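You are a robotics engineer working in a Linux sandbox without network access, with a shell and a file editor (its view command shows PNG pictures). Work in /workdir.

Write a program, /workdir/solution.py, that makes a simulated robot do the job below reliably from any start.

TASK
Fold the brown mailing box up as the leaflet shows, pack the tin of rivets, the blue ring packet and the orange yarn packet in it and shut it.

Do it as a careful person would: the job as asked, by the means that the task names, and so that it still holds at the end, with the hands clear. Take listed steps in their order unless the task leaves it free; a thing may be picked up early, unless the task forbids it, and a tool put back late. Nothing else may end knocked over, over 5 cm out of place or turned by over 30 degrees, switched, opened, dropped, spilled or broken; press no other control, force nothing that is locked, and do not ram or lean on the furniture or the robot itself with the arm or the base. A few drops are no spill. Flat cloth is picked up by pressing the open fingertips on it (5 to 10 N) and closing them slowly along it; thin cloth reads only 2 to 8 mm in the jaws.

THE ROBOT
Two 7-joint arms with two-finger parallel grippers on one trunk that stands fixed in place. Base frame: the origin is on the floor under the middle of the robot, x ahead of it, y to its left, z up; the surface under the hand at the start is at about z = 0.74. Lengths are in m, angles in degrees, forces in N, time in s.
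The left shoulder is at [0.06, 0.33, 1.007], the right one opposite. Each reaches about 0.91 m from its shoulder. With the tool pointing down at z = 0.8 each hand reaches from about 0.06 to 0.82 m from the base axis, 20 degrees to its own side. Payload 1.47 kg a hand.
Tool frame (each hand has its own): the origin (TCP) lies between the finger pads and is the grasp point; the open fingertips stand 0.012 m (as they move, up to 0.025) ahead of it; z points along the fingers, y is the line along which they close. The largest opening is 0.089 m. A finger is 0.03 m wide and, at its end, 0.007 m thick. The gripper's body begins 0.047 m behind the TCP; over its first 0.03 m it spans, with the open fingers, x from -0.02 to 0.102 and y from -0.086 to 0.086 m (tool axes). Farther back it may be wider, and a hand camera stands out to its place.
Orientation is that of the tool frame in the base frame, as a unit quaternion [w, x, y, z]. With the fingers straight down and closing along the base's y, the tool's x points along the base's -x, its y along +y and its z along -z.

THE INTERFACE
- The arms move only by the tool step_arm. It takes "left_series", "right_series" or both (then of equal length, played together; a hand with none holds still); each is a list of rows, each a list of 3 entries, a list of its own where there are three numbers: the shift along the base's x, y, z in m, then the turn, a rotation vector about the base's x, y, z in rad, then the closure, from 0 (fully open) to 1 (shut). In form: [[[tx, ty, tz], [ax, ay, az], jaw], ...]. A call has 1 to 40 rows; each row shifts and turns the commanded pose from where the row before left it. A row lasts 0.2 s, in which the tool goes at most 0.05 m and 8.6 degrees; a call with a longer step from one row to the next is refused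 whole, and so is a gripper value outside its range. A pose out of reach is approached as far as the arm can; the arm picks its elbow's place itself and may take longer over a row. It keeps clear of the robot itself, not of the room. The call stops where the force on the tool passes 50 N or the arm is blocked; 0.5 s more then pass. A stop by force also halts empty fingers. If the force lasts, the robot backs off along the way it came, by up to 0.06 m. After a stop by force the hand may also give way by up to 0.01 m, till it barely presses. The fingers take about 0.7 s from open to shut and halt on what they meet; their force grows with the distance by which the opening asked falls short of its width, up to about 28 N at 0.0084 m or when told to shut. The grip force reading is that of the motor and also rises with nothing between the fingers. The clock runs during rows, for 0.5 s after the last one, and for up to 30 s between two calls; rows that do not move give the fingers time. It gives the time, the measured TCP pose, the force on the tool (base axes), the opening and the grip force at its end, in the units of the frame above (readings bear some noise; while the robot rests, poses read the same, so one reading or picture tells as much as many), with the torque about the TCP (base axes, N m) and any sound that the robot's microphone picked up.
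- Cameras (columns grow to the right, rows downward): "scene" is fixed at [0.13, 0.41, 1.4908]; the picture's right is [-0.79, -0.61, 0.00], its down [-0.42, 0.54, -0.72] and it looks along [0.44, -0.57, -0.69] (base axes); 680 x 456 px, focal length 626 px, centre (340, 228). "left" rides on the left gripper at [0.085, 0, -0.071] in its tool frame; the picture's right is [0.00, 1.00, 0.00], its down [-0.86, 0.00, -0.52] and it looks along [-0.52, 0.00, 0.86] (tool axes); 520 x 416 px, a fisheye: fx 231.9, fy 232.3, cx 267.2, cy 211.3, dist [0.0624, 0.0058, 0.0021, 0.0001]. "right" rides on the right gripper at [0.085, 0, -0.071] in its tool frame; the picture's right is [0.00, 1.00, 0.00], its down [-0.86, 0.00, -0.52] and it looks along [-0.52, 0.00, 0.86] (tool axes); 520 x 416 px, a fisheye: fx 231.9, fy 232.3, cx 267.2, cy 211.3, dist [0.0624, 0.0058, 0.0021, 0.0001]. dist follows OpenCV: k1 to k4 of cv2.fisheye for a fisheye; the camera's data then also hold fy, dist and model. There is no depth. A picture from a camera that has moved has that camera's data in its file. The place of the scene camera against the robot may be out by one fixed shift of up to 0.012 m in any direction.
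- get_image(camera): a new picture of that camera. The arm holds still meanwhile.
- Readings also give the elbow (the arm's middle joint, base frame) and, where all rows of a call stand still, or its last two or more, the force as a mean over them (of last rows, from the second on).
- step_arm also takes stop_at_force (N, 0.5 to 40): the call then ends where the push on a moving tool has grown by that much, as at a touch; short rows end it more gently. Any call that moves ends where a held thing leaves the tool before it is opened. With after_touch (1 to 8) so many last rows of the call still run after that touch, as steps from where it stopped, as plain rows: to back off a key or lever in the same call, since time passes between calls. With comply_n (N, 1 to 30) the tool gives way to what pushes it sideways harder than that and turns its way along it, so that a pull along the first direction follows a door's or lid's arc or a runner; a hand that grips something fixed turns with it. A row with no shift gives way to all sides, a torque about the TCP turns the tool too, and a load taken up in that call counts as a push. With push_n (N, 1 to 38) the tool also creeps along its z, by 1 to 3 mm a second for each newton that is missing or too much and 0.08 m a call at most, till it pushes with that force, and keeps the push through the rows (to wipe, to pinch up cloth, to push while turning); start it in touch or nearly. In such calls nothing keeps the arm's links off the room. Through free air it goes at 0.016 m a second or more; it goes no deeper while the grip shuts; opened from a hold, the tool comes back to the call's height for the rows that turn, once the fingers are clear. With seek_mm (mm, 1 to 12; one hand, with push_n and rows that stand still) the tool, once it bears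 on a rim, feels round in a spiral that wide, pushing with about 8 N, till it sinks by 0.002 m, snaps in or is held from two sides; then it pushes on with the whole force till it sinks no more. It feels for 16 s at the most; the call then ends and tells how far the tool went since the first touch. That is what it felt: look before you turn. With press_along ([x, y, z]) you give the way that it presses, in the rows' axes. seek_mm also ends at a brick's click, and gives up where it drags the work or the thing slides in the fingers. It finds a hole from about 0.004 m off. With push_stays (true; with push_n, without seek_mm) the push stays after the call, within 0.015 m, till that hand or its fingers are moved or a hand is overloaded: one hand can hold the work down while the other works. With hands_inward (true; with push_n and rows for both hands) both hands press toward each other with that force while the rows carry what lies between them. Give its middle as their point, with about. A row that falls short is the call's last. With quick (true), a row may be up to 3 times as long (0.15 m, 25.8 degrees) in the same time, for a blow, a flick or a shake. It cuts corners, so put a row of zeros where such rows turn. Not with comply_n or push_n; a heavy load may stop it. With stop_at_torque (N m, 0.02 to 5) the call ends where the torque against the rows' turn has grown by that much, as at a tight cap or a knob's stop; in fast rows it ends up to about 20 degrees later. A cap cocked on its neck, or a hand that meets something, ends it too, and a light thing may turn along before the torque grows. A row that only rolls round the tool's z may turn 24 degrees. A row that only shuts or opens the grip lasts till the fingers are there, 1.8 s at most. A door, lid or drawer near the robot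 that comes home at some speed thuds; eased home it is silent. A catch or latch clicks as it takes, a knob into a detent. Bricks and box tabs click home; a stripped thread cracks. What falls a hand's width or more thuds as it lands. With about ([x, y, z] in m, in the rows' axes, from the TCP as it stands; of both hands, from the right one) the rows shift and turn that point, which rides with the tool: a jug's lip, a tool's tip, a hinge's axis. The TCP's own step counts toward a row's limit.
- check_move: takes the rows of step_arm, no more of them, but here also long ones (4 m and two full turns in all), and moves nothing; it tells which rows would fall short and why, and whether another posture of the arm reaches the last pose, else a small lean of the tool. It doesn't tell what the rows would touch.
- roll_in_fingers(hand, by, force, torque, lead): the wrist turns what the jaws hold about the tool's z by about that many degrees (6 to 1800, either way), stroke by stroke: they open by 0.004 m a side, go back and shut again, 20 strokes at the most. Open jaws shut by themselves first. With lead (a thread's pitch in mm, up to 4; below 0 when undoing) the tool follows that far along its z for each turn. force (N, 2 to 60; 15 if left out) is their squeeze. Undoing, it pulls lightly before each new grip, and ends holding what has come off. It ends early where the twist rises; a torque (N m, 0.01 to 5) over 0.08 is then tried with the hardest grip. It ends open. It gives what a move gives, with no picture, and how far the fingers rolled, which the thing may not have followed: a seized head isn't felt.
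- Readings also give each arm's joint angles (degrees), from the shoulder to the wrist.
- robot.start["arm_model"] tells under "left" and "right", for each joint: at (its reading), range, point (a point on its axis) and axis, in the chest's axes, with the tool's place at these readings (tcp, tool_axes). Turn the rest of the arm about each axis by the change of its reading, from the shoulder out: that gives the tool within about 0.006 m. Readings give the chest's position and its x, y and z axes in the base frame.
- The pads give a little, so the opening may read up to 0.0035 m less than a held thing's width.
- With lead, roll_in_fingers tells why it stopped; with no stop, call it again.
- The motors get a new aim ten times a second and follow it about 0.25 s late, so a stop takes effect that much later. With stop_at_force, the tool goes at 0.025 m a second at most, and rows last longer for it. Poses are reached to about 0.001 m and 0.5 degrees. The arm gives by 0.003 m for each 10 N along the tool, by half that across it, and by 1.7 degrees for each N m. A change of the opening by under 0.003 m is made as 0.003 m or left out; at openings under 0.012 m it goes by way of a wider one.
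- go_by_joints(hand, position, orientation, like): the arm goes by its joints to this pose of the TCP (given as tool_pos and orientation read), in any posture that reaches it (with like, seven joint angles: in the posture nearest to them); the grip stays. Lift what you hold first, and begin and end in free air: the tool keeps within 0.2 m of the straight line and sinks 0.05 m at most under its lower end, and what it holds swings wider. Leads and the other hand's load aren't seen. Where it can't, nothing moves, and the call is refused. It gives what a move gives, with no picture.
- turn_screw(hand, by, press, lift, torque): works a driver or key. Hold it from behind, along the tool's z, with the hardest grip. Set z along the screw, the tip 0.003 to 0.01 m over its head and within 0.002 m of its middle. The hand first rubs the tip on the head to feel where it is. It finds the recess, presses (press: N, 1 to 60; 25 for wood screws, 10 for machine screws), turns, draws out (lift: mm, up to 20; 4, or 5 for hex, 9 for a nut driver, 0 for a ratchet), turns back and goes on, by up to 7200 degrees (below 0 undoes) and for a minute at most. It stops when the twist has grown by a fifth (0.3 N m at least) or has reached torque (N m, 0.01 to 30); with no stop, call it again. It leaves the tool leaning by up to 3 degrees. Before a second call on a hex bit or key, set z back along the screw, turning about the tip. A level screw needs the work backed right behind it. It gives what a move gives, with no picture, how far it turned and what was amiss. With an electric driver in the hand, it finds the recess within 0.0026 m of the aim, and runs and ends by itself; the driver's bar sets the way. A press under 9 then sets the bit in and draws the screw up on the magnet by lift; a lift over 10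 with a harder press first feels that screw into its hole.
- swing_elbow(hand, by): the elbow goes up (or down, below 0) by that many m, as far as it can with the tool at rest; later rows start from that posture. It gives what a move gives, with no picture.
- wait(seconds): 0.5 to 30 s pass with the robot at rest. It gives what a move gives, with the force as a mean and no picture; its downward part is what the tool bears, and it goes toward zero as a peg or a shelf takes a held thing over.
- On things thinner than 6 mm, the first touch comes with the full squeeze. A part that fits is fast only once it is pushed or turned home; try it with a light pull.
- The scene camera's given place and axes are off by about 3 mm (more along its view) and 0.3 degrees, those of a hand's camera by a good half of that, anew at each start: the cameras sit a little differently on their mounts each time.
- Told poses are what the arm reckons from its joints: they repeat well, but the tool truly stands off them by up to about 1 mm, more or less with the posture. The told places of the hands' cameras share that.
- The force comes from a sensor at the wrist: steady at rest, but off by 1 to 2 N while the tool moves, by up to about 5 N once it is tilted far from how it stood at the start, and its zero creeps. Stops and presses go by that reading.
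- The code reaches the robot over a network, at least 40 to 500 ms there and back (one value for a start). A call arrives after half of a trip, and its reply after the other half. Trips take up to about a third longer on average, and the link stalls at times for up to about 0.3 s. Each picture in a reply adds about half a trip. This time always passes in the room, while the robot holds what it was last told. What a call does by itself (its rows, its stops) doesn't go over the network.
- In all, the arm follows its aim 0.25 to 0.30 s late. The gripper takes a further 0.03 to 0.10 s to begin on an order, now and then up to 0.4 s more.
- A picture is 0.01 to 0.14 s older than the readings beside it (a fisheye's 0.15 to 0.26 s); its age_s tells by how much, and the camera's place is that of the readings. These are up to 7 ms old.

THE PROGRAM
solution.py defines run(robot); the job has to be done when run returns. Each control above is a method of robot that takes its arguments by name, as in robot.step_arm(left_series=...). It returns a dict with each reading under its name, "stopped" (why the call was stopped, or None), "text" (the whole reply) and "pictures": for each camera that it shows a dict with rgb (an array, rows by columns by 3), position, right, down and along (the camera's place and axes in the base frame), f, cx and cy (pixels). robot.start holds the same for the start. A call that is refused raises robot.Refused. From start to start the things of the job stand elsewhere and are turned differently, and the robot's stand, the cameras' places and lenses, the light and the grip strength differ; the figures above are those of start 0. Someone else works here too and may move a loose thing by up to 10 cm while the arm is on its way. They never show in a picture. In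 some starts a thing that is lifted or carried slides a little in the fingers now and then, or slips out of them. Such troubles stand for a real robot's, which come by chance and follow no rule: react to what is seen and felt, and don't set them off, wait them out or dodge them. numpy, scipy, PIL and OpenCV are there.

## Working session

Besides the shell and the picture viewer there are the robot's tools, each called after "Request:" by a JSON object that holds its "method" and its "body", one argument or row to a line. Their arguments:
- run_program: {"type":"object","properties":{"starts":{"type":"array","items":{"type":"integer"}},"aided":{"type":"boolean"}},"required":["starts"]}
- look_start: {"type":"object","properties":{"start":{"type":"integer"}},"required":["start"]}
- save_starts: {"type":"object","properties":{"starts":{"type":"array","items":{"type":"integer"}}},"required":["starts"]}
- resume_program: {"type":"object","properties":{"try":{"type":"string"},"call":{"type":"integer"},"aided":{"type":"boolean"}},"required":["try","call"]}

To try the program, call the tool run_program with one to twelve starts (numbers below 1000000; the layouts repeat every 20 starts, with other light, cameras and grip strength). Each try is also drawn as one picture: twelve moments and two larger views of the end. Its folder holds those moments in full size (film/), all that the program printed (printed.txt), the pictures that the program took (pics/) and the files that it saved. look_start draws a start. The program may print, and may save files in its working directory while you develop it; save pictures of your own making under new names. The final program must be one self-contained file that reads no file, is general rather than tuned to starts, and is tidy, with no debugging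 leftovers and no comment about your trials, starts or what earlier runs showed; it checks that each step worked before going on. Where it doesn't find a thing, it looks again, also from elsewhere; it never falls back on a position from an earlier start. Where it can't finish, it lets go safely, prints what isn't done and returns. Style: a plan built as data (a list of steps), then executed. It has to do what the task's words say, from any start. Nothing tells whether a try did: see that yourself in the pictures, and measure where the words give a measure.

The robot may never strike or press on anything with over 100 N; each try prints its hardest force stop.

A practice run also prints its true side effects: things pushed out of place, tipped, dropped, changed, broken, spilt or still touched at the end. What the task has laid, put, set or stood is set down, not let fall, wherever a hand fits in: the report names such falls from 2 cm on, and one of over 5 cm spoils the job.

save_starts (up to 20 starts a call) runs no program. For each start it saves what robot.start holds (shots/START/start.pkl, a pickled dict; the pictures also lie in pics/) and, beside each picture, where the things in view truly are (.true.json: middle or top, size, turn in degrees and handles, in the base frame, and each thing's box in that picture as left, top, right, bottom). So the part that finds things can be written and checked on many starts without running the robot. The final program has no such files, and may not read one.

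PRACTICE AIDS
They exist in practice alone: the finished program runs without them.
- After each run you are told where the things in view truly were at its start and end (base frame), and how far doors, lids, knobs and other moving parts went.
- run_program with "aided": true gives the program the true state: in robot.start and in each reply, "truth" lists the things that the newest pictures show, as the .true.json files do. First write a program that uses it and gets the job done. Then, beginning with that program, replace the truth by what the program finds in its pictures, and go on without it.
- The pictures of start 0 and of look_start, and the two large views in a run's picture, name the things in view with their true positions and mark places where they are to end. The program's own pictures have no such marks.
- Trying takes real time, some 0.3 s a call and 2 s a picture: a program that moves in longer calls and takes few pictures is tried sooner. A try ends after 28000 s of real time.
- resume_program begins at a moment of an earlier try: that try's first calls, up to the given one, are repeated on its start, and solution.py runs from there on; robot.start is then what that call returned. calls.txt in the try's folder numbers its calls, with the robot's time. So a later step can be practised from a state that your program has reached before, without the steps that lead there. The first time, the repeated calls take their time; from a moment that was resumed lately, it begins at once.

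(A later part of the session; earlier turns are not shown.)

```bash
cd /workdir && cat src/a_geometry.py src/c_hands.py src/d_job.py src/f_plan.py
```

```text
import re
from collections import namedtuple
from contextlib import suppress
from functools import lru_cache

import cv2
import numpy as np
from scipy.spatial.transform import Rotation

# Lengths are in mm and angles in degrees. Heights count from the table's top.
TABLE_Z = 740.0
HANDS = ("left", "right")
OTHER = {"left": "right", "right": "left"}
UP = np.array([0.0, 0.0, 1.0])
WIDEST = 88.8

Pose = namedtuple("Pose", "place axes gap")


class Setback(Exception):
    """A step did not go as meant; it may be tried again."""


# ---------------------------------------------------------------- geometry

def vec(*values):
    return np.array(values, float)


def level(azimuth):
    """The level unit vector at this azimuth."""
    return vec(np.cos(np.radians(azimuth)), np.sin(np.radians(azimuth)), 0)


def turn(axis, angle):
    x, y, z = np.asarray(axis, float) / np.linalg.norm(axis)
    k = np.array([[0, -z, y], [z, 0, -x], [-y, x, 0]])
    return np.eye(3) + np.sin(np.radians(angle)) * k + (1 - np.cos(np.radians(angle))) * k @ k


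def wrap(angle):
    return (angle + 180) % 360 - 180


def from_robot(position):
    return np.asarray(position, float) * 1000 - TABLE_Z * UP


def to_robot(point):
    return [float(v) for v in (point + TABLE_Z * UP) / 1000]


def pointing_down(camera, lean=0, toward=0):
    """Tool axes: fingers down, the camera at one azimuth, the hand leaning toward another."""
    return turn(level(toward + 90), lean) @ turn(UP, camera - 180) @ np.diag([-1.0, 1.0, -1.0])


def tip_reach(gap):
    """How far the fingertips stand ahead of the TCP at this opening."""
    return float(np.interp(gap, (0, 22, 44, 58, 75, 89), (24.3, 24.8, 23.3, 21, 17.2, 12.3)))


def hand_balls(pose):
    """The hand and wrist as rows of x, y, z and radius."""
    gap, tip = pose.gap, tip_reach(pose.gap)
    balls = [(0, 0, -72, 27), (0, 0, -165, 42), (0, 0, -200, 44), (0, 0, -240, 48), (0, 0, -280, 55),
             (90, 0, -80, 22), (65, 0, -103, 9), (48, 0, -115, 9)]
    for s in (-1, 1):
        for x in (-10, 0, 10):
            balls += [(x, s * (gap / 2 + 3), tip - 5, 6)]
            balls += [(0.8 * x, s * (gap / 2 + 6), tip - back, 8) for back in (16, 28)]
        link = np.linspace((0, s * (gap / 2 + 9), tip - 42), (0, s * (44 + 0.36 * gap), -47 - 0.24 * gap), 4)
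        balls += [(*point, 13) for point in link]
        balls += [(0, s * 28, -72, 27), (0, s * 22, -100, 33), (0, s * 16, -130, 37)]
    balls = np.array(balls, float)
    return np.column_stack([pose.place + balls[:, :3] @ pose.axes.T, balls[:, 3]])


# ---------------------------------------------------------------- the box
# Its frame lies under the middle of the floor: y points to the lid, x to the near side.

NEAR, BACK, FAR, FRONT = 0, 90, 180, 270
CARD = 3.0


def symmetric(*half):
    return list(half) + [(-x, y) for x, y in half]


def flipped(outline):
    return [(-x, y) for x, y in outline]


SIDE = [(76.5, -73.5), (121.5, -73.5), (121.5, 73.5), (76.5, 73.5)]
FRONT_EAR = [(80, -73.5), (120, -73.5), (120, -113), (110, -131), (80, -131)]
BACK_EAR = [(80, 73.5), (119, 73.5), (119, 106), (109, 126), (80, 126)]
WING = [(71, 128), (73, 128), (85, 135), (100, 152), (109.5, 168), (109.5, 244), (73, 258), (71, 258)]

# name: (the panel it hangs on, the way it lies from its crease, the crease's offset, its flat outline)
PANELS = {
    "floor": (None, 0, 0, symmetric((76.5, -76.5), (76.5, 76.5))),
    "near side": ("floor", NEAR, 76.5, SIDE),
    "far side": ("floor", FAR, 76.5, flipped(SIDE)),
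    "near front ear": ("near side", FRONT, 73.5, FRONT_EAR),
    "far front ear": ("far side", FRONT, 73.5, flipped(FRONT_EAR)),
    "near back ear": ("near side", BACK, 73.5, BACK_EAR),
    "far back ear": ("far side", BACK, 73.5, flipped(BACK_EAR)),
    "front wall": ("floor", FRONT, 76.5, symmetric((77, -76.5), (77, -121.5))),
    "wall top": ("front wall", FRONT, 121.5, symmetric((74, -121.5), (74, -128))),
    "inner wall": ("wall top", FRONT, 128, symmetric((73.5, -128), (71, -171), (60, -173))),
    "back wall": ("floor", BACK, 76.5, symmetric((77, 76.5), (77, 122))),
    "lid": ("back wall", BACK, 122, symmetric((73, 122), (73, 265.5))),
    "near wing": ("lid", NEAR, 71, WING),
    "far wing": ("lid", FAR, 71, flipped(WING)),
    "flap": ("lid", BACK, 264, symmetric((67, 264), (56.5, 302))),
}
SLABS = {name: np.array([(x, y, z) for x, y in panel[3] for z in (0, CARD)], float)
         for name, panel in PANELS.items()}


@lru_cache(maxsize=4096)
def crease(way, offset, angle):
    """The rigid motion that folds a panel up about its crease."""
    motion = np.eye(4)
    hinge = level(way) * offset + UP * CARD / 2
    motion[:3, :3] = turn(level(way - 90), angle)
    motion[:3, 3] = hinge - motion[:3, :3] @ hinge
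    return motion


def tipped(point, tilt):
    """Where a point of the tray is when the tray is tipped up about the back wall's crease."""
    return (crease(BACK, 76.5, -tilt) @ np.append(point, 1))[:3]


class Box(dict):
    """The box's place (x, y, yaw), the tray's tilt and the angle of each crease."""

    def __missing__(self, key):
        return 0.0

    def but(self, changes):
        return Box({**self, **changes})

    def moved(self, shift, twist):
        return self.but({"x": self["x"] + shift[0], "y": self["y"] + shift[1], "yaw": self["yaw"] + twist})

    @property
    def axes(self):
        return turn(UP, self["yaw"])

    @property
    def origin(self):
        return vec(self["x"], self["y"], 0)

    def world(self, point):
        return self.origin + np.asarray(point, float) @ self.axes.T

    def local(self, point):
        return (point - self.origin) @ self.axes

    def tip(self, point, axes, gap=0.0, offset=(0, 0)):
        """The pose that brings the fingers' end to a point of the box, the tool's axes being these."""
        axes = self.axes @ axes
        return Pose(self.world(point) - axes @ vec(*offset, tip_reach(gap)), axes, gap)

    def pad(self, point, axes, gap, way):
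        """Likewise for the end of the pad that stands this way from the other."""
        return self.tip(point, axes, gap, (0, np.sign(axes[:, 1] @ level(way)) * gap / 2))

    def heel(self, point, axes):
        """Likewise for the corner of the shut fingers that points away from the camera."""
        return self.tip(point, axes, 0.0, (-15, 0))

    def slabs(self):
        """The corners of every panel, in the world."""
        root = np.eye(4)
        root[:3, :3], root[:3, 3] = self.axes, self.origin
        frames = {None: root @ crease(BACK, 76.5, -self["tilt"])}
        corners = []
        for name, (parent, way, offset, _) in PANELS.items():
            angle = self[name] + (self["tilt"] if name == "back wall" else 0)
            frames[name] = frames[parent] @ crease(way, offset, angle)
            corners.append(SLABS[name] @ frames[name][:3, :3].T + frames[name][:3, 3])
        return corners



# ---------------------------------------------------------------- the arms

CLEAR_HEIGHT = 215


class Arm:
    """One arm's joints, to pick a posture with the elbow up and the wrist unflipped."""

    def __init__(self, hand, start):
        model, chest = start["arm_model"][hand], from_robot(start["chest position"])
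        self.side = 1 if hand == "right" else -1
        self.at, self.range, self.axes = (np.array(model[key]) for key in ("at", "range", "axis"))
        self.points = chest + 1000 * np.array(model["point"])
        self.tcp = chest + 1000 * np.array(model["tcp"])
        self.tool = Rotation.from_matrix(np.array(model["tool_axes"]).T).as_matrix()

    def forward(self, angles):
        """The tool's place and axes, and each joint's point and axis."""
        spin, shift, points, axes = np.eye(3), np.zeros(3), [], []
        for point, axis, change in zip(self.points, self.axes, angles - self.at):
            points.append(spin @ point + shift)
            axes.append(spin @ axis)
            spin = spin @ turn(axis, change)
            shift = points[-1] - spin @ point
        return spin @ self.tcp + shift, spin @ self.tool, np.array(points), np.array(axes)

    def solve(self, pose, angles):
        """Joint angles for a pose, found from these, and by how much they miss it."""
        for _ in range(60):
            place, tool, points, axes = self.forward(angles)
            miss = np.r_[pose.place - place, 300 * Rotation.from_matrix(pose.axes @ tool.T).as_rotvec()]
            if np.linalg.norm(miss) < 0.2:
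                break
            slope = np.vstack([np.cross(axes, place - points).T, 300 * axes.T])
            change = np.degrees(slope.T @ np.linalg.solve(slope @ slope.T + 100 * np.eye(6), miss))
            angles = np.clip(angles + change * min(1, 15 / np.abs(change).max()), *self.range.T)
        return angles, np.linalg.norm(miss)

    def posture(self, pose):
        swing = self.side * self.span(pose.place - 250 * pose.axes[:, 2])[1]
        found = [self.solve(pose, vec(swing, 10, 0, 90, 0, 80, roll)) for roll in (-120, 0, 120)]
        return min(found, key=lambda f: 100 * f[1] + np.abs(f[0]) @ vec(0, 0, 1, 0, 0.5, 0, 0.2))[0]

    def span(self, point):
        """A point's level distance from the shoulder, and its azimuth."""
        x, y, _ = point - self.points[0]
        return np.hypot(x, y), np.degrees(np.arctan2(y, x))

    def reaching(self, points):
        """Tool axes for these points of the table: the camera away from the shoulder, leaning back if it is far."""
        distance, away = max(map(self.span, points))
        return pointing_down(away, np.clip((distance - 620) / 7, 0, 35), away + 180)

    def overhead(self, pose):
        """A pose raised to a clear height, and drawn toward the shoulder if it would stretch the arm there."""
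        pose = raised(pose)
        while self.span(pose.place)[0] > 550 and self.posture(pose)[3] < 40:
            pose = moved(pose, -15 * level(self.span(pose.place)[1]))
        return pose


def relative(start, end):
    """The shift and the rotation vector from one pose to another."""
    return end.place - start.place, Rotation.from_matrix(end.axes @ start.axes.T).as_rotvec()


def moved(pose, shift):
    return pose._replace(place=pose.place + shift)


def raised(pose, height=CLEAR_HEIGHT):
    return moved(pose, UP * max(0, height - pose.place[2]))


def row(start, end):
    shift, spin = relative(start, end)
    return [(shift / 1000).tolist(), spin.tolist(), float(np.clip(1 - end.gap / WIDEST, 0, 1))]


def in_steps(start, stops, step, swing):
    """Stops (each a pose by hand) with as many poses between as keep each row short."""
    frames = []
    for stop in stops:
        moves = {hand: relative(start[hand], stop[hand]) for hand in stop}
        count = int(np.ceil(max(max(np.linalg.norm(shift) / step, np.degrees(np.linalg.norm(spin)) / swing, 1)
                                for shift, spin in moves.values())))
        for share in np.arange(1, count + 1) / count:
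            frames.append({hand: Pose(start[hand].place + share * shift,
                                      Rotation.from_rotvec(share * spin).as_matrix() @ start[hand].axes,
                                      stop[hand].gap) for hand, (shift, spin) in moves.items()})
        start = stop
    return frames


class Hands:
    """Both hands: where they are aimed, and what they feel and see."""

    def __init__(self, robot):
        self.robot, self.reading = robot, robot.start
        self.arms = {hand: Arm(hand, robot.start) for hand in HANDS}
        self.aim = {hand: self.pose(hand) for hand in HANDS}
        self.zero = {hand: np.zeros(3) for hand in HANDS}
        self.mounting = {hand: np.zeros(6) for hand in HANDS}
        self.heard = ""

    def pose(self, hand):
        w, x, y, z = self.reading[f"{hand}_orientation"]
        return Pose(from_robot(self.reading[f"{hand}_tool_pos"]), Rotation.from_quat([x, y, z, w]).as_matrix(),
                    1000 * self.reading[f"{hand}_finger_gap"])

    def force(self, hand):
        return vec(*self.reading[f"{hand}_wrist_force"]) - self.zero[hand]

    def grips(self, hand):
        return self.pose(hand).gap > self.aim[hand].gap + 5

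    def tare(self, hand):
        self.zero[hand] = vec(*self.reading[f"{hand}_wrist_force"])

    def wait(self, seconds):
        self.reading = self.robot.wait(seconds=seconds)

    def shot(self, hand):
        picture = self.robot.get_image(camera=hand)["pictures"][hand]
        return Shot(picture, self.mounting[hand], np.vstack([hand_balls(self.pose(each)) for each in HANDS]))

    def jump(self, hand, pose):
        """Go to a pose in free air by the joints, into a good posture."""
        x, y, z, w = Rotation.from_matrix(pose.axes).as_quat().tolist()
        self.reading = self.robot.go_by_joints(hand=hand, position=to_robot(pose.place), orientation=[w, x, y, z],
                                               like=self.arms[hand].posture(pose).tolist())
        self.aim[hand] = self.pose(hand)._replace(gap=self.aim[hand].gap)

    def move(self, step=45, swing=8, still=0, touch=None, **ways):
        """Take either hand or both through lists of poses. Tells whether a touch of that force ended it."""
        stops = [dict(zip(ways, poses)) for poses in zip(*ways.values())]
        frames = in_steps(self.aim, stops + stops[-1:] * still, step, swing)
        options = {"stop_at_force": touch} if touch else {}
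        while frames:
            batch = frames[:40]
            series = {f"{hand}_series": [row(a[hand], b[hand]) for a, b in zip([self.aim] + batch, batch)]
                      for hand in batch[0]}
            self.reading = self.robot.step_arm(**series, **options)
            self.heard += " ".join(re.findall("heard.*", self.reading["text"]))
            stopped, meant = self.reading["stopped"], {**self.aim, **batch[-1]}
            if not stopped and "out of reach" not in self.reading["text"]:
                self.aim, frames = meant, frames[40:]
                continue
            self.aim = {hand: self.pose(hand)._replace(gap=meant[hand].gap) for hand in HANDS}
            if stopped and "left the tool" in stopped:
                rest = frames[int(re.search(r"row (\d+)", stopped)[1]) - 1:]
                frames = in_steps(self.aim, [{**meant, **frame} for frame in rest], step, swing)
            elif stopped and touch and "limit" not in stopped and "blocked" not in stopped:
                return True
            else:
                raise Setback(stopped or "a pose was out of reach")
        return False

    def go(self, hand, *poses, **options):
        return self.move(**{hand: poses}, **options)

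    def ease(self, hand, pose):
        """Go gently to a pose that should be free, and take the force there as zero."""
        if self.go(hand, pose, touch=6, still=2):
            raise Setback("a hand met something on its way down")
        self.tare(hand)

    def bearing(self, hand, force, give, shift=0.0):
        """The pose, shifted so, at which a hand that gives by so many mm a newton would feel this force."""
        return moved(self.aim[hand], shift + (self.force(hand) - force) * give)

    def above(self, **poses):
        """Rise, and go to high over these poses."""
        for stop in (self.aim, {**self.aim, **poses}):
            self.move(still=1, **{hand: [self.arms[hand].overhead(pose)] for hand, pose in stop.items()})


# ---------------------------------------------------------------- what is known of the table

VIEWPOINTS = [((470, 220), (470, -220)), ((430, 100), (430, -400)), ((560, 320), (560, -100))]


def viewpoint(spot):
    return Box().tip((*spot, 290), pointing_down(0, 12, 180))


class Job:
    """The hands, the box as last seen, and the table."""

    def __init__(self, robot):
        self.hands = Hands(robot)
        self.box = Box(x=500, y=-200, yaw=180)
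        self.shots, self.edge, self.picked_at = [], None, None

    def look_from(self, left, right):
        self.hands.above(left=left, right=right)
        self.shots = [self.hands.shot(hand) for hand in HANDS]

    def look_over_box(self, camera=FAR, height=220):
        self.look_from(self.box.tip((10, -140, height), pointing_down(camera)),
                       self.box.tip((10, 120, height), pointing_down(camera)))

    def settle(self, box, creases):
        """Fit a guess at the box to the pictures. Tells whether the fit was good enough to keep."""
        charts = charts_round(box, self.shots, 80, 3.0)
        box = fit(box, charts, (), 9)
        for name in creases:
            box = scan(box, charts, name)
        box = fit(box, charts, creases, 5)
        charts = charts_round(box, self.shots, 20, 1.2)
        box = fit(box, charts, creases, 2)
        if agreement(box, charts) > 0.8:
            self.box = box
        return self.box is box

    def find(self, creases):
        """Search the whole table for the box, from one viewpoint after another."""
        for spots in VIEWPOINTS:
            self.look_from(*map(viewpoint, spots))
            if self.settle(search(self.box, self.shots, range(0, 360, 5)), creases):
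                return
        raise Setback("the box is not to be seen")

    def look(self, creases=()):
        """Measure the box's place and these creases."""
        for _ in range(2):
            self.look_over_box()
            if self.settle(self.box, creases):
                return
            if not self.settle(search(self.box, self.shots, self.box["yaw"] + np.arange(-40, 41, 5)), creases):
                self.find(creases)

    def seek(self, item):
        """Search the table for an item: in the newest pictures, and then from one viewpoint after another."""
        for spots in (None, *VIEWPOINTS):
            if spots:
                self.look_from(*map(viewpoint, spots))
            seen = sight(item, self.shots, vec(self.edge + 250, 50, 0), 420)
            if seen:
                return seen
        raise Setback(f"the {item.name} is not to be seen")


# ---------------------------------------------------------------- the plan

# result gives for each crease the angle it should spring back to, and the least and the most that will do.
Step = namedtuple("Step", "name action settings result")
TRIES = 3

SIDE_FOLD = dict(spot=(0, -18), lean=22, camera=BACK, lift_at=12, push_at=35, over=133, pause=8)
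WING_FOLD = dict(spot=(0, 168), lean=13, camera=BACK, lift_at=202, push_at=226, over=165, pause=8)
FLAP_FOLD = dict(spot=(24, 175), lean=13, camera=FAR, lift_at=-35, push_at=-35, over=120, pause=2, gap=34)
SQUARE = (90, 90, 90)

PLAN = [
    Step("find the blank", survey, {}, {}),
    Step("bring the blank within reach", slide, dict(inset=140), {}),
    Step("calibrate the cameras", calibrate, {}, {}),
    Step("fold up the near side", fold_up, dict(panel="near side", **SIDE_FOLD), {"near side": (75, 62, 100)}),
    Step("fold up the far side", fold_up, dict(panel="far side", **SIDE_FOLD), {"far side": (75, 62, 100)}),
    Step("fold in the back ears", fold_ears, dict(end=BACK, over=155, pause=6),
         {"near back ear": (88, 50, 130), "far back ear": (88, 50, 130)}),
    Step("fold in the front ears", fold_ears, dict(end=FRONT, over=138, pause=4),
         {"near front ear": (79, 50, 130), "far front ear": (79, 50, 130)}),
    Step("fold up the front wall", raise_front, {}, {"front wall": (50, 25, 75), "wall top": (10, -20, 70)}),
    Step("roll the front over and lock its tabs", roll_wall, {},
         {"front wall": (90, 75, 125), "wall top": SQUARE, "inner wall": SQUARE, "near side": SQUARE,
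          "far side": SQUARE, "near front ear": SQUARE, "far front ear": SQUARE}),
    Step("bring the lid within reach", slide, dict(inset=115), {}),
    Step("crease the back wall", crease_back_wall, {}, {"tilt": (40, 25, 60)}),
    Step("fold up the near wing", fold_up, dict(panel="near wing", **WING_FOLD), {"near wing": (95, 80, 125)}),
    Step("fold up the far wing", fold_up, dict(panel="far wing", **WING_FOLD), {"far wing": (95, 80, 125)}),
    Step("fold up the lid's flap", fold_up, dict(panel="flap", **FLAP_FOLD), {"flap": (65, 45, 100)}),
    Step("set the tray down", lower_tray, {}, {"tilt": (0, -6, 6), "back wall": (41, 25, 70)}),
    Step("pack the tin of rivets", pack, dict(item=TIN, spot=(-33, 24), camera=FAR), {}),
    Step("pack the blue ring packet", pack, dict(item=BLUE, spot=(33, 22), camera=FAR), {}),
    Step("pack the orange yarn packet", pack, dict(item=ORANGE, spot=(-8, -31), camera=FRONT), {}),
    Step("shut the lid", shut_lid, {}, {"back wall": SQUARE, "lid": (90, 84, 100), "flap": SQUARE}),
]


def carry_out(job, step):
    """Do a step and check what came of it, a few times if need be. Tells whether it is done."""
    measured = [name for name, (_, least, most) in step.result.items() if least < most]
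    for attempt in range(TRIES):
        try:
            if attempt:
                let_go(job)
                job.look(measured)
            step.action(job, **step.settings)
            job.box = job.box.but({name: angles[0] for name, angles in step.result.items()})
            if measured:
                job.look(measured)
            for name in measured:
                if not step.result[name][1] <= job.box[name] <= step.result[name][2]:
                    raise Setback(f"the {name} stands at {job.box[name]:.0f} degrees")
            return True
        except (Setback, job.hands.robot.Refused) as trouble:
            print(f"Could not {step.name}: {trouble}")
    return False


def run(robot):
    job = Job(robot)
    for number, step in enumerate(PLAN):
        if not carry_out(job, step):
            print("Not done:", "; ".join(rest.name for rest in PLAN[number:]))
            with suppress(Setback, robot.Refused):
                let_go(job)
            return
    print("The box is folded, packed and shut.")
```

```bash
cd /workdir && cat src/b_vision.py
```

```text
# ---------------------------------------------------------------- seeing

PLACE = ("x", "y", "yaw")


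def project(picture, eye, axes, points):
    """Pixels of world points in a hand camera's fisheye picture."""
    x, y, z = np.moveaxis((points - eye) @ axes, -1, 0)
    radius = np.maximum(np.hypot(x, y), 1e-9)
    theta = np.arctan2(radius, z)
    scale = theta * np.polyval([*picture["dist"][::-1], 1], theta ** 2) / radius
    return np.stack([picture["cx"] + picture["f"] * x * scale,
                     picture["cy"] + picture["fy"] * y * scale], -1).astype(np.float32)


def remounted(eye, axes, error):
    """A camera's place and axes after a shift and a turn in its own axes."""
    return eye + axes @ error[:3], axes @ Rotation.from_rotvec(np.radians(error[3:])).as_matrix()


class Shot:
    """A hand camera's picture, balanced to a grey table, and where the robot doesn't hide it."""

    def __init__(self, picture, error, balls):
        self.picture = picture
        told = np.column_stack([picture[axis] for axis in ("right", "down", "along")])
        self.eye, self.axes = remounted(from_robot(picture["position"]), told, error)
        rgb = cv2.GaussianBlur(picture["rgb"].astype(np.float32), (0, 0), 0.6) + 4
        rows, columns = np.indices(rgb.shape[:2])
        self.clear = ((np.hypot(columns - picture["cx"], rows - picture["cy"]) < 255) & (rows < 335)).astype(np.uint8)
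        spans = np.linalg.norm(balls[:, :3] - self.eye, axis=1)
        for ball, span, pixel in zip(balls, spans, self.pixels(balls[:, :3])):
            if ball[3] < 0.3 * span or span > 130:
                radius = picture["f"] * np.arcsin(min(1.0, (1.1 * ball[3] + 2) / span))
                cv2.circle(self.clear, (int(pixel[0]), int(pixel[1])), int(radius), 0, -1)
        seen = rgb[self.clear > 0]
        seen = seen[seen.min(1) > 0.6 * np.median(seen.min(1))]
        warmth = np.log(seen[:, 0] / seen[:, 2])
        grey = np.median(seen[np.abs(warmth - np.percentile(warmth, 20)) < 0.08], 0)
        self.rgb = (rgb / grey).astype(np.float32)

    def pixels(self, points):
        return project(self.picture, self.eye, self.axes, points)


class Chart:
    """A shot laid out on a level plane, as a map seen from above."""

    def __init__(self, shot, low, high, step, height=0.0):
        self.shot, self.low, self.step, self.height = shot, np.asarray(low, float)[:2], step, height
        x, y = np.meshgrid(np.arange(low[0], high[0], step), np.arange(low[1], high[1], step))
        self.points = np.dstack([x, y, np.full_like(x, height)])
        pixels = shot.pixels(self.points)
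        self.rgb = cv2.remap(shot.rgb, pixels, None, cv2.INTER_LINEAR, borderValue=(1, 1, 1))
        self.seen = cv2.remap(shot.clear, pixels, None, cv2.INTER_NEAREST) > 0
        self.warmth = np.log(self.rgb[..., 0] / self.rgb[..., 2])
        self.trust = (np.clip((self.rgb[..., 0] - 0.1) / 0.1, 0, 1) * self.seen).astype(np.float32)
        self.brown = np.clip((self.warmth - 0.28) / 0.16, -1, 1) * self.trust
        self.detail = ((shot.eye[2] - height) ** 2 / ((self.points - shot.eye) ** 2).sum(2)).astype(np.float32)

    def cover(self, solids):
        """What convex solids hide of the plane from the camera, as a mask from 0 to 1."""
        mask, eye = np.zeros(self.seen.shape, np.uint8), self.shot.eye
        for solid in solids:
            stretch = (eye[2] - self.height) / np.maximum(eye[2] - solid[:, 2:], 20)
            pixels = (eye[:2] + (solid[:, :2] - eye[:2]) * stretch - self.low) / self.step
            cv2.fillConvexPoly(mask, cv2.convexHull((pixels * 16).astype(np.int32)), 255, cv2.LINE_AA, 4)
        return mask.astype(np.float32) / 255

    def misfit(self, solids, blur):
        """How much more or less brown there is than these solids would make."""
        excess = (self.brown - self.trust * (2 * self.cover(solids) - 1)) * self.detail
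        return cv2.GaussianBlur(excess, (0, 0), blur / self.step).ravel() * self.step * np.sqrt(blur / 60)


def charts_round(box, shots, margin, step):
    charts, corners = [], np.vstack(box.slabs())
    for shot in shots:
        stretch = shot.eye[2] / np.maximum(shot.eye[2] - corners[:, 2:], 0.4 * shot.eye[2])
        shadow = shot.eye[:2] + (corners[:, :2] - shot.eye[:2]) * stretch
        charts.append(Chart(shot, shadow.min(0) - margin, shadow.max(0) + margin, step))
    return charts


def least_misfit(misfit, start, spread, rounds):
    """The values near these, by about their spread, that make a misfit least (Gauss-Newton)."""
    change, units = np.zeros(len(start)), np.eye(len(start))
    for _ in range(rounds):
        values = start + change * spread
        slope = np.array([misfit(values + unit * spread / 2) - misfit(values - unit * spread / 2) for unit in units])
        change -= np.linalg.solve(slope @ slope.T + units, slope @ misfit(values) + change)
    return start + change * spread


def fit(box, charts, creases, blur):
    """The box with its place and these creases changed to suit the pictures."""
    names = (*PLACE, *creases)

    def misfit(values):
        slabs = box.but(dict(zip(names, values))).slabs()
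        return np.concatenate([chart.misfit(slabs, blur) for chart in charts])

    spread = blur * vec(1.5, 1.5, 0.5, *[3] * len(creases))
    return box.but(dict(zip(names, least_misfit(misfit, vec(*(box[name] for name in names)), spread, 4))))


def mounting_errors(box, shots):
    """How each camera sits on its hand, from its shots of the flat blank out of several directions."""
    charts = {hand: charts_round(box, shots[hand], 25, 1.5) for hand in HANDS}

    def misfit(values):
        slabs, parts = box.but(dict(zip(PLACE, values))).slabs(), []
        for hand, error in zip(HANDS, values[3:].reshape(2, 6)):
            for chart in charts[hand]:
                shot = chart.shot
                eye, axes = remounted(shot.eye, shot.axes, error)
                parts.append(chart.misfit([shot.eye + (slab - eye) @ axes @ shot.axes.T for slab in slabs], 3))
        return np.concatenate(parts)

    start = vec(*(box[name] for name in PLACE), *np.zeros(12))
    values = least_misfit(misfit, start, vec(4, 4, 1, *[2, 2, 2.5, 0.3, 0.3, 0.3] * 2), 4)
    return dict(zip(HANDS, values[3:].reshape(2, 6)))


def scan(box, charts, name):
    """The box with that angle of a crease which suits the pictures best; in doubt, the one it has."""
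    def merit(guess):
        brown = sum(np.vdot(chart.cover(guess.slabs()), chart.brown) * chart.step ** 2 for chart in charts)
        return brown - 4 * abs(guess[name] - box[name])

    return max([box] + [box.but({name: float(angle)}) for angle in range(0, 121, 6)], key=merit)


def agreement(box, charts):
    """The share of the outline's rim that is brown within and not brown without."""
    good = total = 0.0
    for chart in charts:
        inside = (chart.cover(box.slabs()) > 0.5).astype(np.uint8)
        for side, sign in ((inside, 1), (1 - inside, -1)):
            depth = cv2.distanceTransform(side, cv2.DIST_L2, 3) * chart.step
            rim = chart.brown[(depth > 3) & (depth < 9)] * sign
            good, total = good + (rim > 0.2).sum(), total + (np.abs(rim) > 0.2).sum()
    return good / total if total * charts[0].step ** 2 > 3000 else 0.0


def search(box, shots, yaws):
    """The place on the whole table that suits a box of this shape best."""
    step, half = 4.0, 340
    charts = [Chart(shot, (-150, -1050), (1200, 750), step) for shot in shots]
    brown = sum(chart.brown for chart in charts) / np.maximum(sum(chart.seen for chart in charts), 1)
    stencil = Chart(shots[0], box.origin - half, box.origin + half, step)
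    best = (-np.inf, box)
    for yaw in yaws:
        inside = stencil.cover(box.but({"yaw": yaw}).slabs())
        rim = cv2.dilate(inside, np.ones((11, 11))) - inside
        match = cv2.matchTemplate(brown.astype(np.float32), inside - 2 * rim, cv2.TM_CCORR)
        _, value, _, corner = cv2.minMaxLoc(match)
        x, y = charts[0].low + np.array(corner) * step + half
        if value > best[0]:
            best = (value, box.but({"x": x, "y": y, "yaw": yaw}))
    return best[1]


def table_edge(shots, beyond):
    """The x of the table's front edge, short of a place that is on the table."""
    xs, steps = np.arange(100.0, beyond, 4), []
    for shot in shots:
        chart = Chart(shot, (xs[0], -450), (beyond, 350), 4)
        light = np.where(chart.seen & (np.abs(chart.warmth) < 0.3), np.log(chart.rgb.mean(2)), np.nan)
        steps.append(light[:, 6:] - light[:, :-6])
    steps = np.vstack(steps)
    known = np.isfinite(steps).sum(0)
    if known.max() < 40:
        raise Setback("the table's edge is not in view")
    rising = ((steps > 0.15).sum(0) > 0.6 * known) & (known >= 40)
    return xs[3:-3][rising].max() if rising.any() else xs[3:-3][known >= 40].min()


def clutter(box, shots, edge):
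    """Points of the coloured things that lie on the table to the left of the box."""
    points = []
    for shot in shots:
        chart = Chart(shot, (edge, box["y"]), (edge + 500, 450), 4)
        coloured = chart.seen & (np.abs(chart.warmth) > 0.45) & (chart.rgb.max(2) > 0.25)
        own = cv2.dilate(chart.cover(box.slabs()), np.ones((7, 7))) > 0
        others = cv2.morphologyEx((coloured & ~own).astype(np.uint8), cv2.MORPH_OPEN, np.ones((3, 3)))
        points.append(chart.points[others > 0][:, :2])
    return np.vstack(points)



# The colours are told by differences of linear light, which glare leaves as they are.

def yellow(r, g, b):
    return (np.abs(r - g) < 0.7 * (g - b)) & (g - b > 0.4 * g + 0.02)


def blue(r, g, b):
    return (b - r > 0.3 * b + 0.02) & (b > 1.25 * g)


def orange(r, g, b):
    return (r - g > 1.7 * (g - b)) & (r - g < 8 * (g - b)) & ((r - g > 0.8) | (b < 0.085 * r))


# size and patch are the sides of an item and of its coloured part, which is seen at height above its foot.
Item = namedtuple("Item", "name size patch height colour")
TIN = Item("tin of rivets", (47, 47), (32, 32), 17, yellow)
BLUE = Item("blue ring packet", (52, 40), (52, 40), 9, blue)
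ORANGE = Item("orange yarn packet", (48, 42), (48, 42), 9, orange)
ITEMS = (TIN, BLUE, ORANGE)
BOARD = 6

Sighting = namedtuple("Sighting", "place yaw misfit")


def sight(item, shots, middle, reach):
    """The best match for an item within reach of a point, with the azimuth of its long side, or None."""
    found, step = [], 1.0 if reach < 150 else 2.0
    for shot in shots:
        chart = Chart(shot, middle - reach, middle + reach, step, BOARD + item.height)
        mask = (item.colour(*cv2.split(chart.rgb ** 2.2)) & chart.seen).astype(np.uint8)
        for operation, width in ((cv2.MORPH_CLOSE, 17), (cv2.MORPH_OPEN, 9)):
            mask = cv2.morphologyEx(mask, operation, cv2.getStructuringElement(cv2.MORPH_ELLIPSE, (int(width / step) | 1,) * 2))
        for outline in cv2.findContours(mask, cv2.RETR_EXTERNAL, cv2.CHAIN_APPROX_SIMPLE)[0]:
            centre, sides, yaw = cv2.minAreaRect(outline)
            place = vec(*(chart.low + step * np.array(centre)), 0)
            for quarter in (0, 90):
                # A packet's side adds to its patch toward the camera.
                slant = [abs((shot.eye - place) @ level(yaw + quarter + way)) / shot.eye[2] for way in (0, 90)]
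                expected = np.array(item.patch) + 2 * (17 - item.height) * np.array(slant)
                misfit = np.abs(step * (np.roll(sides, quarter // 90) + 1) / expected - 1).max()
                found.append(Sighting(place, yaw + quarter, misfit))
    return min((each for each in found if each.misfit < 0.3), key=lambda each: each.misfit, default=None)
```

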